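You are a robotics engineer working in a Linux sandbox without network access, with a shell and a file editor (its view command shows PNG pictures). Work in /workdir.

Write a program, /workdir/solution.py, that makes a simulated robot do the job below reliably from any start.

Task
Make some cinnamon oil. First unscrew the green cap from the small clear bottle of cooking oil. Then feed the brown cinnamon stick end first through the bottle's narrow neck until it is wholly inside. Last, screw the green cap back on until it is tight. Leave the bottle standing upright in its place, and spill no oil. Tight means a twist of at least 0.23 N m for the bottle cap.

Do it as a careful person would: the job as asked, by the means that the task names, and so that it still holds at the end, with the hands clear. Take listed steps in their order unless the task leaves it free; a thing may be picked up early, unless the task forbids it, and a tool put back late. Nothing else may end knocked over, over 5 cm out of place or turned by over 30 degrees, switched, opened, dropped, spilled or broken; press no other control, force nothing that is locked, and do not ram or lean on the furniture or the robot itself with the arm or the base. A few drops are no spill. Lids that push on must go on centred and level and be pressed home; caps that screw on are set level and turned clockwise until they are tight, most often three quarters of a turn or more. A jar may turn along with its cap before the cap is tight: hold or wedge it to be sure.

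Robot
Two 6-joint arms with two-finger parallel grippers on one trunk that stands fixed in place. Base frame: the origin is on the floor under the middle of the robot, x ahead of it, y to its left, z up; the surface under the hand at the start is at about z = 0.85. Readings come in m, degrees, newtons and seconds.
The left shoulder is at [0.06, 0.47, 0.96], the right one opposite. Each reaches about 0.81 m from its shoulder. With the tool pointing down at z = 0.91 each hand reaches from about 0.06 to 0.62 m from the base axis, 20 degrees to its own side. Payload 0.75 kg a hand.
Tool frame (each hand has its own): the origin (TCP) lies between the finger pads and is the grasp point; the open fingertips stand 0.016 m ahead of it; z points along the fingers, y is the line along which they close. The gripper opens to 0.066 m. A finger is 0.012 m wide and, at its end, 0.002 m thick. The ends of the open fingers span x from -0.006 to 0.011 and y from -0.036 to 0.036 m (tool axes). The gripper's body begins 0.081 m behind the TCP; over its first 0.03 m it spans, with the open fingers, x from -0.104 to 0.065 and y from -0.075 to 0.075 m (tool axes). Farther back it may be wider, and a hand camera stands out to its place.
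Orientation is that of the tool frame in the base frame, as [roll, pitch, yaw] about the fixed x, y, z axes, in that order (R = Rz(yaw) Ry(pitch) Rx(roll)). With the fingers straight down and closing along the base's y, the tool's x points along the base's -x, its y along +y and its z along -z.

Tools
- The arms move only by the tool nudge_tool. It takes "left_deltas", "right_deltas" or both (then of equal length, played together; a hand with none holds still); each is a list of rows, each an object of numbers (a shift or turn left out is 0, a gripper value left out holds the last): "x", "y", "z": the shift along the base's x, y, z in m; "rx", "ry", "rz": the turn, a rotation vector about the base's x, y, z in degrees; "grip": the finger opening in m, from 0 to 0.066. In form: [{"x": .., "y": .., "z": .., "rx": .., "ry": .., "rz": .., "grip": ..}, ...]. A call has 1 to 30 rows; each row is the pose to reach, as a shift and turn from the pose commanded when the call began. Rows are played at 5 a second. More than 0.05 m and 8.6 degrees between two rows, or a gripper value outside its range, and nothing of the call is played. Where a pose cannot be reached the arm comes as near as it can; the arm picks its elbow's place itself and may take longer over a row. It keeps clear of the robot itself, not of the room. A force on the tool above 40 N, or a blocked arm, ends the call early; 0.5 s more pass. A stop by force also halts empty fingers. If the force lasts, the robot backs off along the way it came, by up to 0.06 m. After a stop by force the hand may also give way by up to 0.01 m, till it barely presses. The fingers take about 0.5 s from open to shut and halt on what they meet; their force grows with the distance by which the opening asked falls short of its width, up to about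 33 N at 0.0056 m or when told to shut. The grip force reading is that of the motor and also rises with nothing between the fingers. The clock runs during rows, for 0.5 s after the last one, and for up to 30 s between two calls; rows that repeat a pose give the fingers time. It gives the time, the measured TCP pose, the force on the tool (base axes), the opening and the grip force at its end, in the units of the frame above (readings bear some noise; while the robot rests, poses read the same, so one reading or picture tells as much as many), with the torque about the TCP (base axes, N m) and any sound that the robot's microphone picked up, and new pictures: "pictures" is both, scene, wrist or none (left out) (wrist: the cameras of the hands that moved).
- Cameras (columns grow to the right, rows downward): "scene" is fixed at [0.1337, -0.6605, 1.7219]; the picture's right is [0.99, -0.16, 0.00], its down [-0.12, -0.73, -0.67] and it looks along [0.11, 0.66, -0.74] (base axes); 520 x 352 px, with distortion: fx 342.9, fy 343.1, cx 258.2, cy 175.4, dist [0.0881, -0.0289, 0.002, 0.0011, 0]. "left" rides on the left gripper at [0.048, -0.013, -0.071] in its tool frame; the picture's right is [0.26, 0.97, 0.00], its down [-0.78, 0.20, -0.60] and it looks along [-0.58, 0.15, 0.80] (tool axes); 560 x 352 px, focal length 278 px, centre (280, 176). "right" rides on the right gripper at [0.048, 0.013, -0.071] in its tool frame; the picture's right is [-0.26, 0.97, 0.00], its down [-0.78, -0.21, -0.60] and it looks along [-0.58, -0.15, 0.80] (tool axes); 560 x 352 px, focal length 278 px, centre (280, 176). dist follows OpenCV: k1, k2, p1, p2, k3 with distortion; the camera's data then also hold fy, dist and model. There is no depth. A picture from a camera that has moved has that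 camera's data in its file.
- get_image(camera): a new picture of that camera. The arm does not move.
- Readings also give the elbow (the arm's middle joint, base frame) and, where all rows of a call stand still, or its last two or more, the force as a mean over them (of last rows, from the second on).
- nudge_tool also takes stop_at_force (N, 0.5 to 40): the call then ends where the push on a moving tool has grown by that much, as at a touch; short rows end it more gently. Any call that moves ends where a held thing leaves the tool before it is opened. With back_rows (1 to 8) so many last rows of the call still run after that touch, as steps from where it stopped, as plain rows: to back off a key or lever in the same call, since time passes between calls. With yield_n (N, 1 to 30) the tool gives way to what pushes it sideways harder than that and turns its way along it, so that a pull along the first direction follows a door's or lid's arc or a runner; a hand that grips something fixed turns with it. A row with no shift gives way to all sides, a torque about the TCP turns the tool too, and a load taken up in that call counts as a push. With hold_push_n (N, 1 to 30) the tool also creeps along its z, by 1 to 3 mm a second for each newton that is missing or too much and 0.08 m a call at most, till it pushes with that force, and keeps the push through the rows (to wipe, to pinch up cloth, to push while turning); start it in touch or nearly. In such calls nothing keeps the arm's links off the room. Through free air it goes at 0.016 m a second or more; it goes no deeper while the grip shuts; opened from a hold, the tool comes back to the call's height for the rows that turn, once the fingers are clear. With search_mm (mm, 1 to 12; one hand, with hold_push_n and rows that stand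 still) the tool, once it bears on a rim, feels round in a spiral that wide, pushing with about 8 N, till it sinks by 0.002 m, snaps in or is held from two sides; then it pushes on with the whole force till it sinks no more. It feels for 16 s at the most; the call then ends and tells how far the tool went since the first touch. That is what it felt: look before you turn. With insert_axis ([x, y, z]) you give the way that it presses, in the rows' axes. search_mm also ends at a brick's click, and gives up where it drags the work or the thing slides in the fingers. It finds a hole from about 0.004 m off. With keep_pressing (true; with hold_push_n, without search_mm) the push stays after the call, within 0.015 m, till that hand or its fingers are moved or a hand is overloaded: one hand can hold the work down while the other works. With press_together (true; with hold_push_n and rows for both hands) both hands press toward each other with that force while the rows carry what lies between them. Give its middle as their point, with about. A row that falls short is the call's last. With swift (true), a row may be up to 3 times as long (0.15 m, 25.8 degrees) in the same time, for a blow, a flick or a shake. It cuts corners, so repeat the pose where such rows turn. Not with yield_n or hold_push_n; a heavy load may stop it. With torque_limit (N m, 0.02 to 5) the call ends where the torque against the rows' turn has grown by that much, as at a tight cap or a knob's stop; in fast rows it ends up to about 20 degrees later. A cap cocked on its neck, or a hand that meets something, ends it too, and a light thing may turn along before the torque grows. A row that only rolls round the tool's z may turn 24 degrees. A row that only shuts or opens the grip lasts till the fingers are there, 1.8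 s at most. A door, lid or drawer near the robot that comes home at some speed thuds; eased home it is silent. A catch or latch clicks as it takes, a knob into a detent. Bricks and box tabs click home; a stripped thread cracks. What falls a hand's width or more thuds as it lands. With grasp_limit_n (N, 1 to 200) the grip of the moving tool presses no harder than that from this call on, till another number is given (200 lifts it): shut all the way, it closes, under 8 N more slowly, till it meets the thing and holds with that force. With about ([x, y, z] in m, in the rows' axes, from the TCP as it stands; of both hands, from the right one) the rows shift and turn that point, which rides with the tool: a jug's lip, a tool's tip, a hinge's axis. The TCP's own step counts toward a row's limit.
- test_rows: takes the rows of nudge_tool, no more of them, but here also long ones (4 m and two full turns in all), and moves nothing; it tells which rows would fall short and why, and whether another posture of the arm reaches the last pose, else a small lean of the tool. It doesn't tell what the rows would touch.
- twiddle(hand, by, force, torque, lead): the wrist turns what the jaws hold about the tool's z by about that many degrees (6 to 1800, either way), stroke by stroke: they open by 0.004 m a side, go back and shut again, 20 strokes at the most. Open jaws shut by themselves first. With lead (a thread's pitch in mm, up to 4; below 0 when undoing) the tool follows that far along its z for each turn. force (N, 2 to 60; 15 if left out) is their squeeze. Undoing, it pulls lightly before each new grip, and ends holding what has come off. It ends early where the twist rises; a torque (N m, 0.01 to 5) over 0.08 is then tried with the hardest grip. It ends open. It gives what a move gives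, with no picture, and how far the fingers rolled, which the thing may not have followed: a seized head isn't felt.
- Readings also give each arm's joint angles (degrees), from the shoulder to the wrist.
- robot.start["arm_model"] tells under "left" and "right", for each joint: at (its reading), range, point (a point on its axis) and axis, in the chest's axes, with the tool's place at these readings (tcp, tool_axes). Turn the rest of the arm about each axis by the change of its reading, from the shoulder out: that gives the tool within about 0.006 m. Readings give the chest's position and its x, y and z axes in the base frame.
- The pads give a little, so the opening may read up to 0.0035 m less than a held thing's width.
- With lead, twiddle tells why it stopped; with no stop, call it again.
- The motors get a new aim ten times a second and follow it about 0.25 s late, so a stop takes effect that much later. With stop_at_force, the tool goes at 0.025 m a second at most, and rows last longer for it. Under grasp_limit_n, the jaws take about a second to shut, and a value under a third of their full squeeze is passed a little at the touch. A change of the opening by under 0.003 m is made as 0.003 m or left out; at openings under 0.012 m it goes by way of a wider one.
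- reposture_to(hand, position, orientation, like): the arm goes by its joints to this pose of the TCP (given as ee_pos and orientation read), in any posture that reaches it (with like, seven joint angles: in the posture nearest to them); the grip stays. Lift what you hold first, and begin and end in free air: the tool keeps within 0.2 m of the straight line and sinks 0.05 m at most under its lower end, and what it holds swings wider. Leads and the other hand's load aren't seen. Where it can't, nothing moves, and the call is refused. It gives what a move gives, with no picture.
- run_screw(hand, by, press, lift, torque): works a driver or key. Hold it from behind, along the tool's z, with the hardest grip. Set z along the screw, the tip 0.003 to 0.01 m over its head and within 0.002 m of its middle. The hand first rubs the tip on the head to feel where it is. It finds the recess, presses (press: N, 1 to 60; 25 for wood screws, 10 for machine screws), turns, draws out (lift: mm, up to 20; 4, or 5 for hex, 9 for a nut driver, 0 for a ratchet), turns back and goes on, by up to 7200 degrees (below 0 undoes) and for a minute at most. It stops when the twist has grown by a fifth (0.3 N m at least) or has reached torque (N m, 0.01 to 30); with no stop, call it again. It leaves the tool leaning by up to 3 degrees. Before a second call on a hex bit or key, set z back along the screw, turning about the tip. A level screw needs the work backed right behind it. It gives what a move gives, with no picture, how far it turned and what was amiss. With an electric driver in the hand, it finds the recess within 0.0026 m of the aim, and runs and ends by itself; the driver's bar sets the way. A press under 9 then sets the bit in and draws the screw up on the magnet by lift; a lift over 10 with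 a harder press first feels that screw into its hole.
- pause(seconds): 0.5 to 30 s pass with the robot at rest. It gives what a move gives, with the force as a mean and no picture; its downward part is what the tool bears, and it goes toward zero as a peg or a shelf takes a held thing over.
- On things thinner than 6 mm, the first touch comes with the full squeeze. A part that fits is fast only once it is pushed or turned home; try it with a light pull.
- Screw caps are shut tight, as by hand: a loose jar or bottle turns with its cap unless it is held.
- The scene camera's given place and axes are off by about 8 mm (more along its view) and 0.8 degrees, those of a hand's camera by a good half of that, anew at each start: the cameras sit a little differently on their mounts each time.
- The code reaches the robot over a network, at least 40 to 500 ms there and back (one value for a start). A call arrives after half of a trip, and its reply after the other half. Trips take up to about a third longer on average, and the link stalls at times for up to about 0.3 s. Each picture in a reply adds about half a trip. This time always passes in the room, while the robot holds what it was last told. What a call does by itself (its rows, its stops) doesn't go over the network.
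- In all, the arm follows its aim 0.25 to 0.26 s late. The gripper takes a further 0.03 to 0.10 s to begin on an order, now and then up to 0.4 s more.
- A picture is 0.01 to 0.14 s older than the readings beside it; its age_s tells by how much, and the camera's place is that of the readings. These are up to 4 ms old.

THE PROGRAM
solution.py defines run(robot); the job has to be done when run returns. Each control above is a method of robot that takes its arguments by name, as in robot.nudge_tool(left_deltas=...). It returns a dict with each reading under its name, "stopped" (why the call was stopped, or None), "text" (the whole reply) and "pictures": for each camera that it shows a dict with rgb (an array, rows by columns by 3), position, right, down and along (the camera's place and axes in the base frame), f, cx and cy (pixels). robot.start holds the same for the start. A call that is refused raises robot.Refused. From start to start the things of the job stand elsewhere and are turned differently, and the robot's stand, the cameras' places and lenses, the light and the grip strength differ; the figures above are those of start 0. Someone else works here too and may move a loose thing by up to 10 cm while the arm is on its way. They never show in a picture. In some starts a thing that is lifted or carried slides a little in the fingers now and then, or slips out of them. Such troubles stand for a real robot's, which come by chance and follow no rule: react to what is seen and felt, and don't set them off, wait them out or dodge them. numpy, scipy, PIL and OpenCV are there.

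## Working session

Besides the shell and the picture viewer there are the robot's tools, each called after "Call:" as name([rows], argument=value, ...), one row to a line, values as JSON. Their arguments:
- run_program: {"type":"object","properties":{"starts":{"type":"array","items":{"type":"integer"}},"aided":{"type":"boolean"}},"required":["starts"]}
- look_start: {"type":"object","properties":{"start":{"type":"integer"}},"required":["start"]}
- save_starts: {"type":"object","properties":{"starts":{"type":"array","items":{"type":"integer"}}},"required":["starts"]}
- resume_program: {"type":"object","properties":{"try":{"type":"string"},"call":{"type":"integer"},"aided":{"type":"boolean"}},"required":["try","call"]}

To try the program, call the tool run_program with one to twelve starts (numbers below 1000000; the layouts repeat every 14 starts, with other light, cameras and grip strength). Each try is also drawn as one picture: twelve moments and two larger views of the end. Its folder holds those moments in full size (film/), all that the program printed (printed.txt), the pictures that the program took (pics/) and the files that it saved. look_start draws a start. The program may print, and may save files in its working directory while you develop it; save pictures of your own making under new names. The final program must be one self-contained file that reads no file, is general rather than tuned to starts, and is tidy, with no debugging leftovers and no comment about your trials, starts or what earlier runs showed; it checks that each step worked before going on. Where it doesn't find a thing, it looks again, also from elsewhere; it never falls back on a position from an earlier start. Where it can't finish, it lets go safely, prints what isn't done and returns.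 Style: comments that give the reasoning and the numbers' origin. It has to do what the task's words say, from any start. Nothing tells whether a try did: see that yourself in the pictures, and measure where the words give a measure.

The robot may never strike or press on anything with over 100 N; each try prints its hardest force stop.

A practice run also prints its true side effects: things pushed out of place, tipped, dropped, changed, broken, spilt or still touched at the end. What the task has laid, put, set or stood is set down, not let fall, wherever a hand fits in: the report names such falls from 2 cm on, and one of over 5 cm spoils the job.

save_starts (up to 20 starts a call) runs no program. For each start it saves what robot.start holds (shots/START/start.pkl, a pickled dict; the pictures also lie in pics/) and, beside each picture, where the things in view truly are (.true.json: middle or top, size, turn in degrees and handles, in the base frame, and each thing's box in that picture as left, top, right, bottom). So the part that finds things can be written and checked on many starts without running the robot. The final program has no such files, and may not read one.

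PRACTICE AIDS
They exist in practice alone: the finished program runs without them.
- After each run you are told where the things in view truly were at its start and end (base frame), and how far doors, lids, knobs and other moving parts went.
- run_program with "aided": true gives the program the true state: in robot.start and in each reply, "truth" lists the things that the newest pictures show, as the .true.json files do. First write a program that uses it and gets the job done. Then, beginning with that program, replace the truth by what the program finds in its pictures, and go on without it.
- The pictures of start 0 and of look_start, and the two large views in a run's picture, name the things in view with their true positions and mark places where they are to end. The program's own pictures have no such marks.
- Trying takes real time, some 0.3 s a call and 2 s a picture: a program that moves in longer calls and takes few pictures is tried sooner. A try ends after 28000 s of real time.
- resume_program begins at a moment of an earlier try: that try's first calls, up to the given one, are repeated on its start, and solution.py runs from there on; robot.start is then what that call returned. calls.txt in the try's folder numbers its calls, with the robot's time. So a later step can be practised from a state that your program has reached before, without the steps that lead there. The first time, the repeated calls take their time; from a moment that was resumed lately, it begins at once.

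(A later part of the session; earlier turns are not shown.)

```bash
cd /workdir; cat dev/p2_vision.py
```

```text
# ---------------------------------------------------------------- pictures

class View:
    """A picture together with the best known pose of its camera."""

    def __init__(self, picture, origin=None, axes=None):
        self.rgb = np.asarray(picture["rgb"])
        self.origin = np.array(picture["position"], float) if origin is None else origin
        self.axes = (np.column_stack([picture[k] for k in ("right", "down", "along")])
                     if axes is None else axes)
        self.focal = np.array([picture["f"], picture.get("fy", picture["f"])], float)
        # Pixel centres lie at whole array indices, half a pixel short of the given centre.
        self.centre = np.array([picture["cx"], picture["cy"]], float) - 0.5
        self.dist = np.array(picture.get("dist", np.zeros(5)), float)

    def local(self, points):
        return (np.asarray(points) - self.origin) @ self.axes

    def project(self, points):
        c = self.local(points)
        xy = c[..., :2] / np.maximum(c[..., 2:], 1e-3)
        if self.dist.any():
            k1, k2, p1, p2, k3 = self.dist
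            x, y = xy[..., 0], xy[..., 1]
            r2 = x * x + y * y
            radial = 1 + r2 * (k1 + r2 * (k2 + r2 * k3))
            xy = np.stack([x * radial + 2 * p1 * x * y + p2 * (r2 + 2 * x * x),
                           y * radial + p1 * (r2 + 2 * y * y) + 2 * p2 * x * y], -1)
        return self.centre + self.focal * xy

    def ray(self, pixels):
        xy = (np.asarray(pixels, float) - self.centre) / self.focal
        if self.dist.any():
            xy = cv2.undistortPoints(xy.reshape(-1, 1, 2), np.eye(3), self.dist).reshape(xy.shape)
        return unit(np.concatenate([xy, np.ones_like(xy[..., :1])], -1) @ self.axes.T)

    def on_level(self, pixels, z):
        """Where the pixels' rays meet the level plane at height z."""
        d = self.ray(pixels)
        return self.origin + d * (z - self.origin[2]) / np.minimum(d[..., 2:], -1e-3)

    def inside(self, pixels, margin=2):
        size = np.array(self.rgb.shape[1::-1])
        return np.all((pixels >= margin) & (pixels <= size - 1 - margin), axis=-1)

    def pixels_per_m(self, point):
        return self.focal[0] / max(self.local(point)[2], 1e-3)

    def smooth(self, sigma=0.7):
        return cv2.GaussianBlur(self.rgb.astype(np.float32), (0, 0), sigma)


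def sample(image, pixels):
    return map_coordinates(image, [pixels[..., 1], pixels[..., 0]], order=1, mode="nearest")


def find_peaks(measure, pixels, normals, reach):
    """Along each normal, the place within `reach` pixels where `measure` is greatest,
    to a fraction of a pixel, and how great it is there."""
    steps = np.arange(-reach, reach + 0.01, 0.25)
    value = measure(pixels[:, None] + normals[:, None] * steps[None, :, None], normals[:, None])
    peak = value.max(1)
    near = np.abs(steps - steps[value.argmax(1)][:, None]) < 2
    weight = np.maximum(value - 0.5 * peak[:, None], 0) * near
    offset = (weight * steps).sum(1) / np.maximum(weight.sum(1), 1e-9)
    return pixels + normals * offset[:, None], peak


def find_edges(image, pixels, normals, reach):
    """Where `image` rises most steeply along each normal, and by how much."""
    return find_peaks(lambda at, n: sample(image, at + 0.75 * n) - sample(image, at - 0.75 * n), pixels, normals, reach)


def normals_of(view, points, tangents):
    """The points' pixels, and the normals there of the curves along `tangents`."""
    pixels = view.project(points)
    along = unit(view.project(points + 1e-4 * tangents) - pixels)
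    return pixels, np.column_stack([along[:, 1], -along[:, 0]])


def softened(gaps, scale):
    """Misfits whose squares grow only slowly beyond `scale` (Cauchy), so that stray edges count little."""
    return np.sign(gaps) * scale * np.sqrt(np.log1p((gaps / scale) ** 2))


def blobs(mask, least):
    """Pixel coordinates of each connected patch of at least `least` pixels."""
    count, labels, stats, _ = cv2.connectedComponentsWithStats(mask.astype(np.uint8))
    return [np.argwhere(labels == i)[:, ::-1].astype(float)
            for i in range(1, count) if stats[i, cv2.CC_STAT_AREA] >= least]


# ---- the fingers: they tell how a hand's camera really sits on its mount

def finger_outline(opening):
    """Points on the three straight edges by which each finger stands out against the
    counter (tool frame), their tangents, and the finger's side. The figures are a fit
    to 80 pictures with differently mounted cameras, to 0.1 pixel."""
    points, tangents, sides = [], [], []
    for side in (-1, 1):
        y = side * (opening / 2 - 0.00013)
        for start, way, lengths in (
                ([-0.0007, y, 0.016], [1, 0, 0], np.linspace(0.0012, 0.0088, 8)),
                ([-0.0007, y, 0.016], [0.323, -side * 0.081, 1], -np.linspace(0.002, 0.035, 16)),
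                ([0.0093, y + side * 0.00175, 0.016], [0.2, side * 0.436, -1], np.linspace(0.002, 0.028, 16))):
            points.append(np.array(start) + np.outer(lengths, way))
            tangents += [unit(way)] * len(lengths)
            sides += [side] * len(lengths)
    return np.vstack(points), np.array(tangents), np.array(sides)[:, None]


def fit_mount(pictures, origin, axes):
    """The camera's true place and axes in the tool frame, from pictures of the empty
    fingers [(picture, opening)], and the share of edge points that agree with it."""
    def view_at(picture, error):
        return View(picture, origin + error[:3], turn(error[3:]) @ axes)

    greys = [View(picture).smooth().mean(2) + 10 for picture, _ in pictures]
    # The mount is up to 15 mm off: try every shift, scoring dark inside and light outside.
    steps = np.arange(-0.018, 0.0181, 0.0012)
    shifts = np.stack(np.meshgrid(steps, steps, steps), -1).reshape(-1, 3)
    score = 0
    for (picture, opening), grey in zip(pictures, greys):
        points, tangents, sides = (a[::2] for a in finger_outline(opening))
        view = view_at(picture, np.zeros(6))
        out = 3 * sides * normals_of(view, points, tangents)[1]
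        pixels, shade = view.project(points - shifts[:, None]), np.log(grey)
        score = score + np.clip(sample(shade, pixels + out) - sample(shade, pixels - out), -0.4, 0.4).mean(1)
    error = np.r_[shifts[np.argmax(score)], 0, 0, 0]
    for reach in (6, 4, 2, 2):
        seen = []
        for (picture, opening), grey in zip(pictures, greys):
            points, tangents, sides = finger_outline(opening)
            pixels, normals = normals_of(view_at(picture, error), points, tangents)
            edges, rise = find_edges(grey, pixels, normals * sides, reach)
            seen.append((picture, points[rise > 8], edges[rise > 8], normals[rise > 8]))

        def misfit(e):
            gaps = [((view_at(picture, e).project(points) - edges) * normals).sum(1) / 0.4
                    for picture, points, edges, normals in seen]
            return np.concatenate(gaps + [e[:3] / 0.006, e[3:] / 0.2])
        fit = least_squares(misfit, error, x_scale="jac", loss="cauchy", f_scale=1.5)
        error = fit.x
    agree = np.sum(np.abs(fit.fun[:-6]) < 2.5) / (len(points) * len(pictures))
    return origin + error[:3], turn(error[3:]) @ axes, agree


# ---- the green cap

def greenness(rgb):
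    """Rises from 0 on greys in proportion to the green in a pixel, glare or not."""
    return rgb[..., 1] - 0.5 * (rgb[..., 0] + rgb[..., 2])


def green_mask(view, level=0.13):
    rgb = view.smooth(0.8)
    return (rgb[..., 1] - np.maximum(rgb[..., 0], rgb[..., 2])) / (rgb[..., 1] + 20) > level


def cap_outline(eye, centre, axis):
    """Points on the outline of the cap's green outside as seen from `eye`, their tangents and
    their weights. The lower rim counts little: the green tamper ring under it blurs that edge."""
    a, b = across(axis)
    phi = np.linspace(0, 2 * np.pi, 72, endpoint=False)[:, None]
    out, round_ = a * np.cos(phi) + b * np.sin(phi), b * np.cos(phi) - a * np.sin(phi)
    facing = out @ (eye - centre) > CAP_R
    top = facing != ((eye - centre) @ axis > CAP_H / 2)
    parts = [(centre + CAP_R * out[edge] + end * CAP_H / 2 * axis, round_[edge], np.full(edge.sum(), weight))
             for end, edge, weight in ((1, top, 1.0), (-1, facing, 0.2))]
    x, y = (eye - centre) @ a, (eye - centre) @ b
    if np.hypot(x, y) > CAP_R:
        for side in (-1, 1):
            phi = np.arctan2(y, x) + side * np.arccos(CAP_R / np.hypot(x, y))
            wall = centre + CAP_R * (a * np.cos(phi) + b * np.sin(phi))
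            parts.append((wall + np.outer(np.linspace(-0.4, 0.4, 8) * CAP_H, axis),
                          np.tile(axis, (8, 1)), np.ones(8)))
    return [np.concatenate(p) for p in zip(*parts)]


def fit_cap(view, centre, axis=UP, play=0.05, reaches=(6, 6, 4, 3, 2, 2)):
    """Moves the cap's outline onto the picture's green edges, by about `play` at most along
    its axis. Gives the cap's middle and the share of the outline that lies on such an edge."""
    image, start = -greenness(view.smooth()), centre
    for reach in reaches:
        points, tangents, weights = cap_outline(view.origin, centre, axis)
        pixels, normals = normals_of(view, points, tangents)
        normals *= np.sign(((pixels - pixels.mean(0)) * normals).sum(1))[:, None]
        edges, rise = find_edges(image, pixels, normals, reach)
        used = weights * (rise > 2.5) * view.inside(pixels, reach + 1)

        def misfit(d):
            gaps = ((view.project(points + d) - edges) * normals).sum(1) * used
            return np.r_[softened(gaps, reach / 4), d / 0.05, (centre + d - start) @ axis / play]
        fit = least_squares(misfit, np.zeros(3), x_scale=1e-3)
        share = np.sum(used * (np.abs(((view.project(points + fit.x) - edges) * normals).sum(1)) < 1.2)) / weights.sum()
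        centre = centre + fit.x
    return centre, float(share)


def caps_in(view):
    """Middles of the upright caps that a hand camera's picture shows whole, clearest first.
    Lit from above the cap is a strong green; its wall alone is dull and streaked with glints."""
    found = []
    for level in (0.13, 0.07):
        mask = cv2.morphologyEx(green_mask(view, level).astype(np.uint8), cv2.MORPH_CLOSE, np.ones((3, 3)))
        for blob in blobs(mask, 120):
            hull = cv2.moments(cv2.convexHull(blob.astype(np.float32)))
            if not view.inside(blob).all() or len(blob) < 0.6 * hull["m00"] or hull["m00"] < 100:
                continue
            # Its apparent size gives its distance.
            way, distance = view.ray(np.array([hull["m10"], hull["m01"]]) / hull["m00"]), 0.15
            for _ in range(3):
                outline = view.project(cap_outline(view.origin, view.origin + distance * way, UP)[0])
                distance *= np.sqrt(cv2.contourArea(cv2.convexHull(outline.astype(np.float32))) / hull["m00"])
            if 0.05 < distance < 0.6:
                found.append(fit_cap(view, view.origin + distance * way))
    return [centre for centre, share in sorted(found, key=lambda f: -f[1]) if share > 0.65]


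def on_counter(p):
    """Whether p is over the part of the counter that the hands can work on."""
    return 0.12 < p[0] < 0.70 and -0.50 < p[1] < 0.35


def caps_in_scene(view):
    """Places where the scene picture may show the shut bottle's cap, likeliest first."""
    green, found = greenness(view.smooth()), []
    for blob in blobs(green_mask(view, 0.11), 12):
        centre = view.on_level(blob.mean(0), CAP_Z)
        if on_counter(centre):
            outline = view.project(cap_outline(view.origin, centre, UP)[0])
            size = len(blob) / cv2.contourArea(cv2.convexHull(outline.astype(np.float32)))
            if 0.3 < size < 2.2:
                # The cap's mirror image in the steel is far paler than the cap.
                found.append((np.mean(sample(green, blob)) * min(size, 1 / size) ** 0.5, centre))
    return [centre for _, centre in sorted(found, key=lambda f: -f[0])]



# ---- the green tamper ring: it stays on the clear neck and marks the open mouth

def find_ring(view, near, within, play=0.05):
    """The middle of the ring, sought up to `within` from `near` at the standing bottle's
    height and then let move up or down by about `play`; or None."""
    image = greenness(view.smooth())
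    phi = np.linspace(0, 2 * np.pi, 40, endpoint=False)
    out = np.column_stack([np.cos(phi), np.sin(phi), 0 * phi])
    tangents = np.cross(UP, out)
    # The far half shows only faintly through the neck, and a held cap may hide it.
    weights = np.where(out @ unit(at_height(view.origin - near, 0)) > -0.2, 1.0, 0.3)
    width = 0.003 * view.pixels_per_m(at_height(near, RING_Z)) + 0.5

    def ridge(at, n):
        return sample(image, at) - np.maximum(sample(image, at + width * n), sample(image, at - width * n))

    steps = np.arange(-within, within, 0.0012)
    centres = at_height(near, RING_Z) + np.stack(np.meshgrid(steps, steps, [0.0]), -1).reshape(-1, 3)
    centres = centres[view.inside(view.project(centres), 6)]
    if not len(centres):
        return None
    normals = normals_of(view, at_height(near, RING_Z) + RING_R * out, tangents)[1]
    score = np.clip(ridge(view.project(centres[:, None] + RING_R * out[::2]), normals[::2]), -4, 14) @ weights[::2]
    centre = centres[np.argmax(score)]
    for reach in (4, 3, 2, 2):
        points = centre + RING_R * out
        pixels, normals = normals_of(view, points, tangents)
        ridges, height = find_peaks(ridge, pixels, normals, reach)
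        used = weights * (height > 4) * view.inside(pixels, reach + 1)

        def gaps(d):
            return ((view.project(points + d) - ridges) * normals).sum(1)
        fit = least_squares(lambda d: np.r_[softened(gaps(d) * used, 0.7), d / 0.05, (centre[2] + d[2] - RING_Z) / play],
                            np.zeros(3), x_scale=1e-3)
        share = np.sum(used * (np.abs(gaps(fit.x)) < 1.2)) / weights.sum()
        centre = centre + fit.x
    dbg("ring", centre, round(share, 2))
    return centre if share > 0.5 else None


# ---- the cinnamon stick

def redness(rgb):
    return (rgb[..., 0] - rgb[..., 1]) / (rgb[..., 0] + 20)


def hue(rgb):
    """Where green lies between blue (0) and red (1): 0.25 to 0.35 on the stick in 40 scene
    pictures, under 0.2 on pink and red things, over 0.4 on the oil and on pale wood."""
    return (rgb[..., 1] - rgb[..., 2]) / np.maximum(rgb[..., 0] - rgb[..., 2], 1)


def sticks_in(view):
    """Sticks that the picture shows lying on the counter, likeliest first: (middle, direction, length)."""
    rgb, found = view.smooth(0.6), []
    for level in (0.30, 0.21, 0.13):      # glare pales the stick; its mirror image widens it
        for blob in blobs(redness(rgb) > level, 15):
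            if not view.inside(blob).all() or view.ray(blob)[:, 2].max() > -0.2:
                continue
            points = view.on_level(blob, COUNTER + STICK_H / 2)
            spread, ways = np.linalg.eigh(np.cov(points[:, :2].T))
            way, middle = at_height(ways[:, 1], 0), points.mean(0)
            way *= np.sign(way @ (middle - view.origin)) or 1
            # The far end shows crisply by its top rim; the near one is hollow and runs into its mirror image.
            far, near = ((view.on_level(blob, COUNTER + STICK_H) - middle) @ way).max(), ((points - middle) @ way).min()
            middle, length, width = middle + (far - STICK_L / 2) * way, far - near, np.sqrt(12 * max(spread[0], 0))
            colour = hue(rgb[blob[:, 1].astype(int), blob[:, 0].astype(int)].mean(0))
            doubt = np.hypot((length - STICK_L) / 0.007, (colour - 0.31) / 0.04) + max(0, width - 0.018) / 0.004
            if on_counter(middle) and width > 0.005 and doubt < 4:
                found.append((doubt, middle, way, length))
    found.sort(key=lambda f: f[0])
    return [f[1:] for i, f in enumerate(found) if all(np.linalg.norm(f[1] - g[1]) > 0.03 for g in found[:i])]


def hanging_stick(view, grip, tip):
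    """Two pixels on the middle line of the stick that is expected to run from `grip` (just
    clear of the fingers) to `tip`; the second is its free end. None if it isn't seen."""
    rgb = view.smooth(0.6)
    image = np.clip(redness(rgb), 0, 0.3) * np.exp(-((hue(rgb) - 0.31) / 0.16) ** 2)
    top, end = view.project(np.array([grip, tip]))
    scale, length = view.pixels_per_m(tip), np.linalg.norm(end - top)
    half = (STICK_W + STICK_H) / 4 * scale

    def contrast(at, n):
        return (sample(image, at + 0.45 * half * n) + sample(image, at - 0.45 * half * n)
                - sample(image, at + 1.6 * half * n) - sample(image, at - 1.6 * half * n)) / 2

    # It may have swung or slid in the fingers: try lines up to 40 degrees and 15 mm off.
    swung = np.arctan2(*(end - top)[::-1]) + np.radians(np.arange(-40, 41, 2.0))
    ways = np.column_stack([np.cos(swung), np.sin(swung)])[:, None, None]
    normals = ways[..., ::-1] * [1, -1]
    lines = (top + normals * np.arange(-0.015 * scale, 0.015 * scale)[:, None, None]
             + ways * np.linspace(0, 0.75 * length, 16)[:, None])
    score = contrast(lines, normals).mean(2)
    i, j = np.unravel_index(np.argmax(score), score.shape)
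    top, way, normal = lines[i, j, 0], ways[i, 0, 0], normals[i, 0, 0]
    if score[i, j] < 0.06:
        return None
    # The end is where the middle line stops looking like the stick.
    steps = np.arange(0, length + 0.025 * scale, 0.5)
    likeness = sum(sample(image, top + way * steps[:, None] + k * half * normal) for k in (-0.4, 0, 0.4)) / 3
    own = np.median(likeness[steps < 0.6 * length])
    reach = steps[np.argmax(np.cumsum(np.minimum(likeness, own) - own / 2))]
    # Its two edges give the middle line to a fraction of a pixel.
    steps = np.linspace(0.05, 0.92, 24) * reach
    line, normals = top + way * steps[:, None], np.tile(normal, (24, 1))
    (one, rise), (other, fall) = (find_edges(-image, line + side * half * normal, side * normals, 4) for side in (1, -1))
    offsets, used = ((one + other) / 2 - line) @ normal, np.minimum(rise, fall) > 0.1 * own
    if used.sum() < 8:
        return None
    a, b = least_squares(lambda x: softened((x[0] + x[1] * steps / reach - offsets)[used], 0.5), [0.0, 0.0]).x
    return np.array([top + a * normal, top + reach * way + (a + b) * normal])
```

```bash
cd /workdir; cat dev/p3_arm.py
```

```text
# ---------------------------------------------------------------- the arms

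JOINTS = [0, 1, 3, 4, 5, 6]     # the third of the seven readings belongs to no joint
# The hand in its tool frame: the body with its camera, the open fingers and the wrist.
HAND = np.array([[x, y, z] for x in np.linspace(-0.104, 0.07, 6) for y in np.linspace(-0.075, 0.075, 5) for z in (-0.081, -0.13)]
                + [[x, side * y, z] for side in (-1, 1) for x in (-0.01, 0.015)
                   for y, z in ((0.036, 0.016), (0.05, -0.015), (0.063, -0.05))]
                + [[x, y, z] for x in (-0.04, 0.04) for y in (-0.04, 0.04) for z in (-0.17, -0.22)])


class Link:
    """The robot, and its newest readings."""

    def __init__(self, robot):
        self.robot, self.reading = robot, robot.start

    def call(self, control, **arguments):
        try:
            reply = getattr(self.robot, control)(**arguments)
        except self.robot.Refused as refusal:
            raise Trouble(f"the robot refused {control}: {refusal}") from None
        if "left_ee_pos" in reply:
            self.reading = reply
        return reply

    def scene(self):
        return View(self.call("get_image", camera="scene")["pictures"]["scene"])


class Arm:
    """One arm. All poses are true ones, as far as the calibration knows them: the
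    joints' zeros are off by up to 4 degrees, which is most of the readings' error."""

    def __init__(self, link, hand):
        self.link, self.hand = link, hand
        start = link.robot.start
        model, chest = start["arm_model"][hand], np.array(start["chest position"])
        self.home = np.array(model["at"])[JOINTS]
        self.limits = np.array(model["range"])[JOINTS]
        self.pivots = np.array(model["point"])[JOINTS] + chest
        self.axes = unit(np.array(model["axis"])[JOINTS])
        self.tcp = np.array(model["tcp"]) + chest
        self.tool_axes = Rotation.from_matrix(np.array(model["tool_axes"]).T).as_matrix()
        self.shoulder = self.pivots[1]
        self.hand_sign = np.sign(self.axes[0, 2])       # the two arms mirror each other
        self.zero, self.shift, self.mount_shift = np.zeros(6), np.zeros(3), np.zeros(3)
        self.load = np.zeros((0, 3))                    # points of a held thing, in the tool frame
        self.aim = self.joints()                        # the joint angles last commanded
        picture = View(start["pictures"][hand])
        p, R = self.read_pose()
        self.mount = R.T @ (picture.origin - p), Rotation.from_matrix(R.T @ picture.axes).as_matrix()

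    # ---- kinematics

    def chain(self, q):
        """Tool place and axes, and each joint's pivot and axis, at joint angles q."""
        R, t, pivots, axes = np.eye(3), np.zeros(3), [], []
        for pivot, axis, step in zip(self.pivots, self.axes, turn(self.axes * (q - self.home)[:, None])):
            pivots.append(R @ pivot + t)
            axes.append(R @ axis)
            t = t + R @ (pivot - step @ pivot)
            R = R @ step
        return R @ self.tcp + t, R @ self.tool_axes, np.array(pivots), np.array(axes)

    def _gap(self, q, p, R):
        """Pose error at q (a radian counts as the hand's length, 0.2 m) and its Jacobian per degree."""
        here, axes_here, pivots, axes = self.chain(q)
        gap = np.r_[p - here, 0.2 * np.radians(turn_of(R @ axes_here.T))]
        return gap, np.radians(np.vstack([np.cross(axes, here - pivots).T, 0.2 * axes.T]))

    def solve_near(self, p, R, q):
        """Joint readings, found from q on, at which the tool truly has this pose; or None."""
        for _ in range(40):
            gap, J = self._gap(q + self.zero, p - self.shift, R)
            if np.linalg.norm(gap) < 3e-5:
                return q
            step = np.linalg.solve(J.T @ J + 3e-9 * np.eye(6), J.T @ gap)
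            q = np.clip(q + step * min(1, 25 / np.abs(step).max()), self.limits[:, 0] + 2, self.limits[:, 1] - 2)
        return None

    def solve(self, p, R):
        """As solve_near, in the posture whose forearm is least rolled."""
        waist = self.heading(p) * self.hand_sign
        found = [self.solve_near(p, R, np.array([waist, 10, 90, roll, pitch, spin], float))
                 for roll, pitch, spin in ((0, 60, 0), (0, -50, 0), (0, 60, 140), (0, 60, -140),
                                           (0, -50, 140), (0, -50, -140))]
        return min((q for q in found if q is not None), key=lambda q: abs(q[3]) + 0.1 * abs(q[5]), default=None)

    def hull(self, q):
        """Points all over the hand and what it holds, at joint readings q."""
        p, R = self.pose(q)
        return p + np.vstack([HAND, self.load]) @ R.T

    def heading(self, p):
        return heading_of(p - self.shoulder)

    # ---- readings

    def read(self, name):
        return self.link.reading[f"{self.hand}_{name}"]

    def read_pose(self):
        return np.array(self.read("ee_pos")), Rotation.from_euler("xyz", self.read("orientation"), degrees=True).as_matrix()

    def joints(self):
        """The joint readings; the finer reading of the tool's pose undoes their rounding."""
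        q = np.array(self.read("joint angles"))[JOINTS]
        gap, J = self._gap(q, *self.read_pose())
        return q + np.linalg.solve(J.T @ J + 1e-5 * np.eye(6), J.T @ gap)

    def pose(self, q=None):
        p, R = self.chain((self.joints() if q is None else q) + self.zero)[:2]
        return p + self.shift, R

    def opening(self):
        return self.read("gripper_width")

    def view(self, picture, q):
        p, R = self.pose(q)
        return View(picture, p + R @ (self.mount[0] + self.mount_shift), R @ self.mount[1])

    def picture(self, grip=None):
        """A picture at rest (the still row lets the last move die away), and the joint readings."""
        row = {"x": 0.0} if grip is None else {"grip": grip}
        reply = self.link.call("nudge_tool", pictures="wrist", **{f"{self.hand}_deltas": [row] * (1 if grip is None else 3)})
        return reply["pictures"][self.hand], self.joints()

    def look(self):
        return self.view(*self.picture())

    # ---- moves

    def lead(self, q, way, now):
        """How far the command must be ahead of each joint to get it moving `way`: friction
        and sag hold it until then. The bounds are those met on 130 free moves; a joint
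        that is to stay keeps the lead it has `now`."""
        p = self.chain(q)[0]
        reach = np.linalg.norm((p - self.shoulder)[:2])
        high = np.array([0.13, -0.15, 0.0, 0.2, 0.12, 0.18])
        low = np.array([-0.13, -0.4 - 2.8 * reach, -0.65, -0.2, -0.36, -0.18])
        return np.where(way > 0.06, np.maximum(now, high), np.where(way < -0.06, np.minimum(now, low), now))

    def play(self, aims, grip=None, **options):
        """Commands these joint angles one after the other; tells why that was stopped, if it was."""
        for first in range(0, len(aims), 30):
            p0, R0 = self.chain(self.aim)[:2]
            rows = []
            for aim in aims[first:first + 30]:
                p, R = self.chain(aim)[:2]
                rows.append(dict(zip(("x", "y", "z", "rx", "ry", "rz"), map(float, np.r_[p - p0, turn_of(R @ R0.T)]))))
            if grip is not None:
                rows[0]["grip"] = grip
            reply = self.link.call("nudge_tool", **{f"{self.hand}_deltas": rows}, **options)
            if reply["stopped"]:
                self.aim = self.joints()        # a stop makes the measured pose the commanded one
                return reply["stopped"]
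            self.aim = aim
        return None

    def line(self, p, R, step, spin):
        """Joint readings along the straight way to a pose, `step` m or `spin` degrees apart."""
        q = self.joints()
        p0, R0 = self.pose(q)
        rotation = turn_of(R @ R0.T)
        count = int(np.ceil(max(np.linalg.norm(p - p0) / step, np.linalg.norm(rotation) / spin, 1e-6)))
        path = [q]
        for share in np.arange(1, count + 1) / count:
            q = self.solve_near(p0 + share * (p - p0), turn(share * rotation) @ R0, q)
            if q is None:
                raise Trouble(f"the {self.hand} hand cannot reach {np.round(p, 3)} on a straight way")
            path.append(q)

    def glide(self, p, R, step=0.02, spin=6.0, **options):
        """Moves straight to a pose, once, with the lead that friction asks for."""
        path = self.line(p, R, step, spin)
        lead, aims = self.aim - path[0], []
        for before, q in zip(path, path[1:]):
            way = path[-1] - path[0] if len(path) < 6 else 3 * (q - before)
            lead = self.lead(q, way, lead)
            aims.append(q + lead)
        return self.play(aims + aims[-1:], **options)

    def off(self, p, R):
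        here, axes = self.pose()
        return np.linalg.norm(p - here), np.linalg.norm(turn_of(R @ axes.T))

    def move(self, p, R, within=0.003, tries=5, **options):
        """Moves straight to a pose in free air and corrects until the readings are there."""
        for _ in range(tries):
            far, turned = self.off(p, R)
            if far < within and turned < max(0.5, 400 * within):
                return
            stopped = self.glide(p, R, **options)
            if stopped:
                raise Trouble(f"the {self.hand} hand was stopped: {stopped}")
        if self.off(p, R)[0] > within + 0.006:
            raise Trouble(f"the {self.hand} hand did not get to {np.round(p, 3)}")

    def travel(self, q, splits=2):
        """Goes by the joints to the readings q: straight rows stall where the wrist is stretched out."""
        aim = np.clip(q + self.lead(q, q - self.joints(), np.array([0, -1.0, -0.35, 0, -0.1, 0])), *self.limits.T)
        p, R = self.chain(aim)[:2]
        with warnings.catch_warnings():
            warnings.simplefilter("ignore")     # a level tool is in gimbal lock; any of its angle triples will do
            orientation = Rotation.from_matrix(R).as_euler("xyz", degrees=True)
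        try:
            reply = self.link.call("reposture_to", hand=self.hand, position=p.tolist(), orientation=orientation.tolist(),
                                   like=np.insert(aim, 2, 0.0).tolist())
        except Trouble:
            if not splits:
                raise
            dbg("split")
            for stop in ((self.joints() + q) / 2, q):       # a wide swing is refused, but its halves are not
                self.travel(stop, splits - 1)
            return
        self.aim = aim
        if reply["stopped"] or self.off(*self.pose(q))[0] > 0.03:
            self.aim = self.joints()
            raise Trouble(f"the {self.hand} arm did not arrive: {reply['stopped']}")

    def grip(self, opening, force=None):
        """Opens or shuts the fingers where the hand is, and gives their opening then."""
        limit = {} if force is None else {"grasp_limit_n": force}
        self.play([self.aim] * 4, grip=opening, **limit)
        return self.opening()

    def twist(self, by, step):
        """Turns the downward hand about its own axis, anticlockwise from above, rising with the thread."""
        aims = []
        for turned in np.linspace(0, by, int(np.ceil(abs(by) / step)) + 1)[1:]:
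            q = self.aim + [0, 0, 0, 0, 0, turned]
            p, R = self.pose(q)
            aims.append(self.solve_near(p + UP * PITCH * turned / 360, R, q))
        if any(aim is None for aim in aims):
            raise Trouble(f"the {self.hand} wrist cannot turn any farther")
        return self.play(aims + aims[-1:] * 2)

    # ---- calibration

    def calibrate(self, sightings, known=None):
        """Finds the joints' zeros from sightings [(joint readings, cap's middle in camera axes)]
        of one standing cap. Gives that cap's middle and the worst misfit, in standard errors.
        The spreads of the zeros are those of fits to 40 views an arm."""
        def misfit(x):
            gaps = []
            for q, seen in sightings:
                p, R = self.chain(q + x[:6])[:2]
                gap = ((at_height(x[9:11], CAP_Z) - p - x[6:9]) @ R - self.mount[0] - x[11:]) @ self.mount[1] - seen
                distance, way = np.linalg.norm(seen), unit(seen)
                # Sideways a picture is good to a pixel; the distance comes from the size, to 2 %.
                gaps.append((gap - way * (gap @ way)) / (0.0004 + 0.002 * distance)
                            + way * (gap @ way) / (0.001 + 0.013 * distance))
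            place = np.zeros(2) if known is None else (x[9:11] - known[:2]) / 0.002
            sideways = 1e-4 if known is None else 0.008
            return np.concatenate(gaps + [x[:6] / [0.6, 0.8, 0.8, 3, 3, 3], x[6:9] / [sideways, sideways, 0.004],
                                          place, x[11:] / 0.0007])
        p, R = self.pose(sightings[-1][0])
        guess = np.r_[self.zero, self.shift, (p + R @ (self.mount[0] + self.mount[1] @ sightings[-1][1]))[:2], 0, 0, 0]
        fit = least_squares(misfit, guess, x_scale=np.r_[np.ones(6), np.full(8, 0.005)])
        self.zero, self.shift, self.mount_shift = fit.x[:6], fit.x[6:9], fit.x[11:]
        return at_height(fit.x[9:], CAP_Z), np.linalg.norm(fit.fun[:3 * len(sightings)].reshape(-1, 3), axis=1).max()
```

```bash
cd /workdir; cat dev/p4_job.py
```

```text
# ---------------------------------------------------------------- the job

WORK = np.array([0.33, 0.12, CAP_Z])    # the left hand reaches the cap from above here, the right one from the side
HANDY = np.array([0.40, -0.16, COUNTER])  # here the right hand can take the stick, clear of the bottle
STICK_VIEW = np.array([-0.024, 0, 0.07])  # with its middle here in the tool frame, the camera sees the whole stick
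GRIP_Z = COUNTER + 0.085                # the bottle's straight wall, under its shoulder
CAP_DEPTH = 0.006                       # the cap's middle this far beyond the TCP keeps the fingertips off the ring
SPIN = 168.0                            # the last joint's range is 175 degrees either way

# Places to look from: degrees aside from the straight reach, pitch, roll, and the thing's x and z in the tool frame.
RIGHT_VIEWS = [(0, 50, 0, -0.04, 0.17), (0, 50, 70, -0.015, 0.10), (0, 50, -70, -0.015, 0.10),
               (22, 10, 0, -0.04, 0.13), (-22, 10, 0, -0.04, 0.13), (0, 5, 0, -0.06, 0.15)]
LEFT_VIEWS = [(0, 55, 0, -0.04, 0.16), (25, 55, 0, -0.01, 0.09), (-25, 55, 0, -0.01, 0.09),
              (0, 90, 0, 0, 0.10), (0, 90, 110, 0, 0.05), (0, 90, -110, 0, 0.05)]


class Job:
    def __init__(self, robot):
        self.link = Link(robot)
        self.left, self.right = Arm(self.link, "left"), Arm(self.link, "right")
        self.bottle = None          # where the bottle stands now, at the height of its shut cap
        self.place = None           # where it belongs
        self.stick_seen = []        # where the stick lay when last seen
        self.first_scene = View(robot.start["pictures"]["scene"])

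    # ---- getting about

    def beside_bottle(self, points):
        """The points' least distance from the bottle."""
        if self.bottle is None:
            return 1.0
        beside = np.linalg.norm(points[:, :2] - self.bottle[:2], axis=1) - BOTTLE_R
        return np.hypot(np.maximum(beside, 0), np.maximum(points[:, 2] - CAP_Z - CAP_H / 2, 0)).min()

    def clearance(self, arm, q, other):
        """The hand's least distance from the counter, the bottle and the points `other`."""
        points = arm.hull(q)
        return min(points[:, 2].min() - COUNTER, cdist(points, other).min() - 0.02, self.beside_bottle(points))

    def go(self, arm, q):
        """Goes to the joint readings q, by way of raised postures if the hand would else pass too near something."""
        partner = self.right if arm is self.left else self.left
        other, here = partner.hull(partner.joints()), arm.joints()
        routes = [[q]]
        for rise in (0.05, 0.10, 0.16):
            vias = []
            for end in (here, q):
                p, R = arm.pose(end)
                vias.append(arm.solve_near(p + rise * (UP - 0.6 * flat(arm.heading(p))), R, end))
            routes += [route + [q] for route in (vias[:1], vias[1:], vias) if all(via is not None for via in route)]
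        enough = min(0.03, self.clearance(arm, here, other), self.clearance(arm, q, other)) - 0.003

        def room(route):
            return min(enough, *(self.clearance(arm, a + share * (b - a), other)
                                 for a, b in zip([here] + route, route) for share in np.linspace(0, 1, 16)))
        route = next((route for route in routes if room(route) >= enough), None) or max(routes, key=room)
        dbg("go", arm.hand, q.round(0), len(route), "room %.3f" % room(route))
        if room(route) < min(enough, 0.008):
            raise Trouble(f"there is no free way for the {arm.hand} hand")
        for stop in route:
            arm.travel(stop)

    def reach(self, arm, p, R):
        q = arm.solve(p, R)
        if q is None:
            raise Trouble(f"the {arm.hand} hand cannot reach {np.round(p, 3)}")
        self.go(arm, q)

    def face(self, arm, target, aside, pitch, roll, x, z):
        """Brings the target before the hand's camera, with a flatter hand where it is far off."""
        for flatter in range(0, 50, 8):
            R = tool(arm.heading(target) + aside, max(pitch - flatter, 0), roll)
            q = arm.solve(target - R @ [x, 0, z], R)
            if q is not None and self.beside_bottle(arm.hull(q)) > 0.015:
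                self.go(arm, q)
                return True
        return False

    def search(self, in_scene, in_hand):
        """Places where a thing may be: by the scene camera, then by the right hand's from all over the counter."""
        yield from in_scene(self.link.scene())
        yield from in_scene(self.first_scene)
        for x, y in ((0.42, -0.08), (0.30, -0.08), (0.33, 0.10), (0.50, 0.08), (0.54, -0.10), (0.52, -0.28), (0.36, -0.28)):
            if self.face(self.right, np.array([x, y, COUNTER + 0.08]), 0, 55, 0, -0.07, 0.24):
                yield from in_hand(self.right.look())
                yield from in_scene(self.link.scene())

    # ---- calibration

    def check_cameras(self):
        for arm in (self.left, self.right):
            pictures = []
            for opening in (0.045, OPEN):
                pictures.append((arm.picture(grip=opening)[0], arm.opening()))
            origin, axes, agree = fit_mount(pictures, *arm.mount)
            dbg(arm.hand, "mount", mm(origin - arm.mount[0]), turn_of(axes @ arm.mount[1].T).round(1), agree)
            if agree > 0.5:
                arm.mount = origin, axes

    def cap_near(self, view, near, within):
        caps = [cap for cap in caps_in(view) if abs(cap[2] - CAP_Z) < 0.04 and np.linalg.norm((cap - near)[:2]) < within]
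        return caps[0] if caps else None

    def survey(self, arm, cap, views, known=None):
        """Looks at the cap from several sides, which calibrates the arm and places the cap; None if
        it isn't there. Views that don't agree mean that the bottle was moved in between: begin anew."""
        for _ in range(3):
            sightings, worst = [], 0
            for number, place in enumerate(views):
                if not self.face(arm, cap, *place):
                    continue
                picture, q = arm.picture()
                view = arm.view(picture, q)
                seen = self.cap_near(view, cap, 0.15)
                if seen is None:
                    dbg("no cap")
                    if number == 0 or len(sightings) < number - 1:
                        return None
                    continue
                before = arm.zero, arm.shift, arm.mount_shift
                sightings.append((q, view.local(seen)))
                cap, worst = arm.calibrate(sightings, known)
                dbg(arm.hand, mm(seen), mm(cap), "worst %.1f" % worst, arm.zero.round(1), mm(arm.shift), mm(arm.mount_shift))
                if worst > 5:
                    (arm.zero, arm.shift, arm.mount_shift), cap = before, at_height(seen, CAP_Z)
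                self.bottle = cap
                if worst > 5:
                    break
            if worst <= 5 and len(sightings) >= 3:
                return cap
        return None

    # ---- the bottle

    def find_bottle(self):
        for guess in self.search(caps_in_scene, lambda view: [c for c in caps_in(view) if on_counter(c)]):
            self.bottle = at_height(guess, CAP_Z)
            dbg("guess", mm(guess))
            if self.survey(self.right, self.bottle, RIGHT_VIEWS) is not None:
                return
        raise Trouble("the bottle with the green cap was not found")

    def take_bottle(self, find):
        """Grips the bottle from the side with the right hand. `find` places it in a view."""
        arm = self.right
        for _ in range(5):
            R = tool(arm.heading(self.bottle), 5)
            before = at_height(self.bottle, GRIP_Z) - 0.065 * R[:, 2]
            if np.any(np.array(arm.off(before, R)) > [0.02, 5]):
                self.reach(arm, before, R)
            arm.move(before, R, 0.0015)
            seen = find(arm.look())
            if seen is None:
                return False
            moved, self.bottle = np.linalg.norm((seen - self.bottle)[:2]), at_height(seen, CAP_Z)
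            dbg("before bottle", mm(seen), "moved", mm(moved))
            if moved < 0.006:
                break
        else:
            return False
        # The open fingers clear the bottle by 6 mm a side, so line up first and go in straight.
        hold = at_height(self.bottle, GRIP_Z) + 0.002 * R[:, 2]
        arm.move(hold - 0.055 * R[:, 2], R, 0.001)
        arm.move(hold, R, 0.001, step=0.008)
        width = arm.grip(0.0, 200)
        dbg("bottle grip", width, arm.read("gripper_force"), mm(arm.pose()[0] - hold))
        if 0.044 < width < 0.056:
            return True
        self.leave_bottle()
        return False

    def leave_bottle(self):
        self.right.grip(OPEN)
        p, R = self.right.pose()
        self.right.move(p - 0.075 * R[:, 2], R, 0.006, step=0.012)

    def carry_bottle(self, goal):
        """Carries the gripped bottle just over the counter, high enough to pass over the stick."""
        arm = self.right
        p, R = arm.pose()
        held = R.T @ (at_height(self.bottle, GRIP_Z) - p)
        arm.move(p + 0.017 * UP, R, 0.003, step=0.006)
        R = turn(UP * (arm.heading(goal) - heading_of(R[:, 2]))) @ R
        p = at_height(goal, GRIP_Z) - R @ held
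        arm.move(p + 0.016 * UP, R, 0.003, step=0.012)
        arm.move(p + 0.006 * UP, R, 0.002, step=0.004)
        for _ in range(2):
            arm.glide(p - 0.003 * UP, R, step=0.004)
        p, R = arm.pose()
        self.bottle = at_height(p + R @ held, CAP_Z)
        dbg("set down", mm(p + R @ held), arm.opening(), truth())

    def fetch_bottle(self):
        for _ in range(3):
            self.find_bottle()
            if self.take_bottle(lambda view: self.cap_near(view, self.bottle, 0.15)):
                break
        else:
            raise Trouble("the bottle could not be gripped")
        self.place = self.bottle
        self.carry_bottle(WORK)

    def return_bottle(self):
        self.carry_bottle(self.place)
        self.leave_bottle()
        seen = self.cap_near(self.right.look(), self.place, 0.15)
        dbg("end", mm(seen), mm(self.place), truth())

    # ---- the cap

    def over_cap(self, p, spin):
        """Joint readings that put the left hand straight down at p with its last joint at `spin`."""
        q = self.left.solve(p, tool(self.left.heading(p), 90))
        if q is None:
            raise Trouble("the left hand cannot reach the cap from above")
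        q[5] = spin
        return q

    def cap_in_fingers(self):
        """The standing cap's middle in the frame of the left hand, whose open fingers are round it."""
        view = self.left.look()
        p, R = self.left.pose()
        cap, share = fit_cap(view, at_height(p, CAP_Z), play=1e-4)
        dbg("cap in fingers", mm(R.T @ (cap - p)), round(share, 2))
        if share < 0.5:
            raise Trouble("the cap is not between the left hand's fingers")
        return R.T @ (cap - p)

    def grip_cap(self, spin):
        """Grips the cap on the bottle with the wrist at `spin`, and right on the wrist's axis: else turning
        would drag the bottle round. Seen before and after a half turn, that axis lies midway."""
        arm = self.left
        q = self.over_cap(self.bottle + 0.035 * UP, spin - np.sign(spin) * 180)
        self.go(arm, q)
        R = arm.pose(q)[1]
        seen = self.cap_near(arm.look(), self.bottle, 0.03)
        if seen is None:
            raise Trouble("the cap is not on the bottle")
        arm.move(at_height(seen, CAP_Z + CAP_DEPTH), R, 0.001, step=0.008)
        first = self.cap_in_fingers()
        arm.play([arm.aim + [0, 0, 0, 0, 0, np.sign(spin) * turned] for turned in range(20, 181, 20)])
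        off = self.cap_in_fingers()
        axis, R = (first + off) / 2 * [1, 1, 0], R @ turn([0, 0, 180])
        for _ in range(4):
            if np.linalg.norm((off - axis)[:2]) < 0.0006:
                break
            arm.move(at_height(arm.pose()[0] + R @ (off - axis), CAP_Z + CAP_DEPTH), R, 0.0005, tries=2)
            off = self.cap_in_fingers()
        self.axis = axis
        width = arm.grip(0.0, 200)
        dbg("cap grip", width, arm.read("gripper_force"), mm(axis), truth())
        if not 0.026 < width < 0.034:
            raise Trouble("the fingers did not close on the cap")

    def unscrew(self):
        arm = self.left
        if self.survey(arm, self.bottle, LEFT_VIEWS, self.bottle) is None:
            raise Trouble("the left hand's camera does not see the cap")
        for _ in range(3):
            self.grip_cap(-SPIN)
            arm.twist(30, 4)
            dbg("broke", arm.read("ft_torque"), arm.opening(), truth())
            arm.twist(SPIN - arm.aim[5], 12)
            dbg("turned", arm.read("ft_torque"), arm.opening(), truth())
            (p, R), bottle_height = arm.pose(), self.right.pose()[0][2]
            arm.glide(p + 0.012 * UP, R, step=0.003)
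            risen, dragged = arm.pose()[0][2] - p[2], self.right.pose()[0][2] - bottle_height
            dbg("pull", mm(risen), mm(dragged), arm.opening(), truth())
            if risen - dragged > 0.006 and arm.opening() > 0.026:
                break
            arm.glide(p, R, step=0.003)
            arm.grip(OPEN)
            arm.move(p + 0.03 * UP, R)
        else:
            raise Trouble("the cap did not come off")
        arm.move(p + 0.06 * UP, R, step=0.008)
        view = arm.look()
        ring = find_ring(view, self.bottle, 0.015, play=0.002)
        if ring is None:
            raise Trouble("the open neck is not seen under the lifted cap")
        self.bottle = at_height(ring, CAP_Z)
        self.held_cap()

    def held_cap(self):
        """The middle and the upward axis of the cap in the left hand, in its tool frame."""
        view = self.left.look()
        p, R = self.left.pose()
        cap, share = fit_cap(view, p + R @ [0, 0, CAP_DEPTH], -R[:, 2])
        dbg("held cap", mm(R.T @ (cap - p)), round(share, 2), self.left.opening(), truth())
        return R.T @ (cap - p), -UP

    def screw_on(self):
        arm = self.left
        self.watch(0)
        if not self.take_bottle(lambda view: find_ring(view, self.bottle, 0.03, play=0.002)):
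            raise Trouble("the open bottle could not be gripped")
        q = self.over_cap(self.bottle + 0.06 * UP, SPIN)
        self.go(arm, q)
        R = arm.pose(q)[1]
        self.held_cap()
        for height in (0.055, 0.04, 0.04):
            arm.move(self.bottle + height * UP, R, 0.0007, tries=3)
            ring = find_ring(arm.look(), self.bottle, 0.015, play=1e-4)
            if ring is None:
                raise Trouble("the open neck is not seen under the cap")
            self.bottle = at_height(ring - R @ self.axis, CAP_Z)
        seat = self.bottle + (CAP_DEPTH + 0.75 * PITCH) * UP
        arm.move(seat + 0.013 * UP, R, 0.0007, step=0.006)
        dbg("over seat", mm(arm.pose()[0] - seat), truth())
        for _ in range(2):
            arm.glide(seat - 0.003 * UP, R, step=0.003)
        dbg("seated", mm(arm.pose()[0] - seat), truth())
        torques = []
        for by in (100, 110):
            arm.twist(-by, 10)
            torques.append(arm.read("ft_torque")[2])
        since = 0
        while arm.aim[5] > -SPIN and since < 28 and torques[-1] < 0.56:
            step = 4 if since else 8
            arm.twist(-step, 4)
            torques.append(arm.read("ft_torque")[2])
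            since += step * (since > 0 or torques[-1] > 0.27)
        dbg("tight", torques, arm.joints()[5], arm.opening(), truth())
        arm.grip(OPEN)
        p, R = arm.pose()
        arm.move(p + 0.04 * UP, R, 0.005)
        dbg("shut", mm(self.cap_near(arm.look(), self.bottle, 0.03)), truth())
        self.go(arm, arm.home)

    # ---- the stick

    def find_stick(self):
        """The lying stick's middle and direction, seen closely by the right hand's camera."""
        for middle, _, _ in chain(self.stick_seen, self.search(sticks_in, sticks_in)):
            dbg("stick guess", mm(middle))
            if self.face(self.right, middle, 0, 75, 0, -0.04, 0.17):
                self.stick_seen = sticks_in(self.right.look())[:1]
                if self.stick_seen:
                    dbg("stick", self.stick_seen)
                    return self.stick_seen[0][:2]
        raise Trouble("the cinnamon stick was not found")

    def stick_grip(self, middle, way):
        """How to pinch the lying stick: the hand's pose, and the direction of the end that stays free.
        That is None if it can only be had by its middle with a slanting hand, to fetch it nearer."""
        arm = self.right
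        # A hand that leans over 18 degrees would later meet the bottle with its camera plate.
        grips = [(4 * abs(lean - 10), lean, 0, STICK_L / 2 - 0.011) for lean in (10, 18, 0)]
        # Fingers that close askew swivel the light stick into line.
        grips += [(500 + lean + 2 * abs(skew), lean, skew, 0) for lean in (25, 33, 40) for skew in range(-45, 46, 15)]
        choices = []
        for free in (way, -way):
            for cost, lean, skew, back in grips:
                R = tool(heading_of(free) + skew, 90 - lean)
                p = middle - back * free - R @ [0.004, 0, 0.0115]       # between the last 9 mm of the pads
                p[2] = COUNTER + 0.001 - (R @ [0.0093, 0, 0.016])[2]    # their lowest corner just off the counter
                choices.append((cost + 0.3 * angle(flat(arm.heading(p)), flat(heading_of(free) + skew)), p, R, free if back else None))
        for _, p, R, free in sorted(choices, key=lambda choice: choice[0]):
            if np.linalg.norm(p - 0.2 * R[:, 2] - arm.shoulder) < 0.61:
                qs = [arm.solve(at, R) for at in (p, middle - R @ STICK_VIEW)]
                if all(q is not None and q[2] > 30 and self.beside_bottle(arm.hull(q)) > 0.015 for q in qs):
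                    return p, R, free
        raise Trouble("the cinnamon stick is out of reach")

    def take_stick(self):
        """One attempt to get the stick into the right hand by one end."""
        arm = self.right
        middle, way = self.find_stick()
        for _ in range(4):
            p, R, free = self.stick_grip(middle, way)
            self.reach(arm, middle - R @ STICK_VIEW, R)
            seen = sticks_in(arm.look())[:1]
            if not seen:
                return False
            self.stick_seen, (moved, turned) = seen, (seen[0][0] - middle, abs(seen[0][1] @ way))
            middle, way, length = seen[0]
            dbg("stick close", mm(middle), heading_of(way), mm(length), mm(moved), free, truth())
            if np.linalg.norm(moved) < 0.012 and turned > 0.98:
                p = p + moved
                break
        else:
            return False
        arm.move(p - 0.02 * R[:, 2], R, 0.0015, grip=0.05 if free is None else 0.036, step=0.01)
        arm.look()
        for _ in range(2):
            arm.glide(p, R, step=0.005)
        dbg("down", mm(arm.pose()[0] - p), (arm.aim - arm.joints()).round(1), arm.read("force"))
        width = arm.grip(0.0, 15)
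        p, R = arm.pose()
        dbg("stick grip", width, arm.read("gripper_force"), truth())
        if free is None and width > 0.007:
            arm.move(p + 0.012 * UP, R, 0.004, step=0.005)
            R = turn(UP * (arm.heading(HANDY) - heading_of(R[:, 2]))) @ R
            p = at_height(HANDY, p[2])
            arm.move(p + 0.012 * UP, R, 0.004, step=0.012)
            arm.move(p, R, 0.002, tries=2, step=0.004)
            self.stick_seen = [(HANDY, way, length)]
        if free is None or width < 0.007:
            arm.grip(0.036)
            arm.move(p + 0.05 * UP, R, 0.008, step=0.01, grip=OPEN)
            return False
        self.stick = R.T @ (middle + STICK_L / 2 * free - p), R.T @ free
        arm.load = self.stick[0] - np.outer([0, 0.03], self.stick[1])
        arm.move(p + 0.055 * unit(UP - R[:, 2]), R, 0.008, step=0.01)
        arm.look()
        dbg("stick up", arm.opening(), mm(self.stick[0]), truth())
        return 0.007 < arm.opening() < 0.017

    def watch(self, aside):
        """Has the left hand's camera look at the bottle's mouth from the side, past the cap in its fingers."""
        if not self.face(self.left, at_height(self.bottle, MOUTH_Z + 0.025), aside, 38, -90, 0, 0.12):
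            raise Trouble("the left hand cannot look at the bottle's mouth")

    def stick_pose(self, height):
        """The right hand's pose that hangs the stick upright with its end `height` over the mouth."""
        tip, way = self.stick
        R = tool(self.right.heading(self.bottle) + 30, 10, 180)
        R = swing(R @ way, -UP) @ R
        return at_height(self.bottle, MOUTH_Z + height) - R @ tip, R

    def sight_stick(self):
        """The held stick as the left camera sees it: the plane through its middle line and the ray to its end.
        The camera is placed by the ring, so that all is relative to the mouth."""
        view = self.left.look()
        ring = find_ring(view, self.bottle, 0.015, play=0.002)
        if ring is None:
            return None
        view.origin = view.origin + at_height(self.bottle, RING_Z) - ring
        p, R = self.right.pose()
        tip, way = p + R @ self.stick[0], R @ self.stick[1]
        pixels = hanging_stick(view, tip - 0.055 * way, tip)
        keep("stick", pixels=pixels, guess=view.project(np.array([tip - 0.055 * way, tip])), ring=ring)
        if pixels is None:
            return None
        rays = view.ray(pixels) @ R
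        return (view.origin - p) @ R, unit(np.cross(*rays)), rays[1]

    def place_stick(self, sights):
        """Fits the stick's end and direction, in the right hand's frame, to the sights."""
        tip, way = self.stick

        def misfit(x):
            end, gaps = tip + x[:3], []
            for eye, normal, ray in sights:
                gaps += [(end - eye) @ normal / 0.0003, unit(way + x[3:]) @ normal / 0.01,
                         (end - eye) @ np.cross(normal, ray) / 0.002]
            return np.r_[gaps, x[:3] / 0.01, x[3:] / 0.2]
        fit = least_squares(misfit, np.zeros(6), x_scale=0.01)
        self.stick = tip + fit.x[:3], unit(way + fit.x[3:])
        dbg("stick fit", mm(fit.x[:3]), angle(way, self.stick[1]), fit.fun[:-6].round(1), truth())

    def put_stick_in(self):
        arm = self.right
        self.watch(-25)
        self.leave_bottle()
        for _ in range(6):
            if self.take_stick():
                break
            arm.grip(OPEN)
        else:
            raise Trouble("the cinnamon stick could not be picked up")
        mark(self, "stick_in_hand")
        self.stick_in_hand()

    def stick_in_hand(self):
        arm = self.right
        p, R = self.stick_pose(0.03)
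        self.reach(arm, p - 0.07 * flat(heading_of(R[:, 2])) + 0.01 * UP, R)
        arm.move(p, R)
        side = -25
        for height in (0.015, 0.008):
            sights = [self.sight_stick()]
            side = -side
            self.watch(side)
            sights.append(self.sight_stick())
            if None in sights:
                raise Trouble("the stick is not seen over the mouth")
            self.place_stick(sights)
            arm.move(*self.stick_pose(height), 0.0007, step=0.006)
        for height in (-0.012, -0.05):
            arm.move(*self.stick_pose(height), 0.001, tries=2, step=0.005)
            self.sight_stick()
            dbg("in", height, mm(arm.pose()[0] - self.stick_pose(height)[0]), truth())
        arm.grip(0.04)
        arm.load = np.zeros((0, 3))
        self.left.look()
        p, R = arm.pose()
        arm.move(p + 0.03 * UP - 0.08 * flat(heading_of(R[:, 2])), R, 0.008, grip=OPEN)
        self.left.look()
        dbg("dropped", truth())


STEPS = [(Job.check_cameras, "checking the cameras"),
         (Job.fetch_bottle, "taking hold of the bottle"),
         (Job.unscrew, "unscrewing the cap"),
         (Job.put_stick_in, "putting the cinnamon stick in"),
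         (Job.screw_on, "screwing the cap on"),
         (Job.return_bottle, "standing the bottle in its place")]


def run(robot):
    job = Job(robot)
    for step, _ in STEPS:
        mark(job, step.__name__)
        step(job)
```

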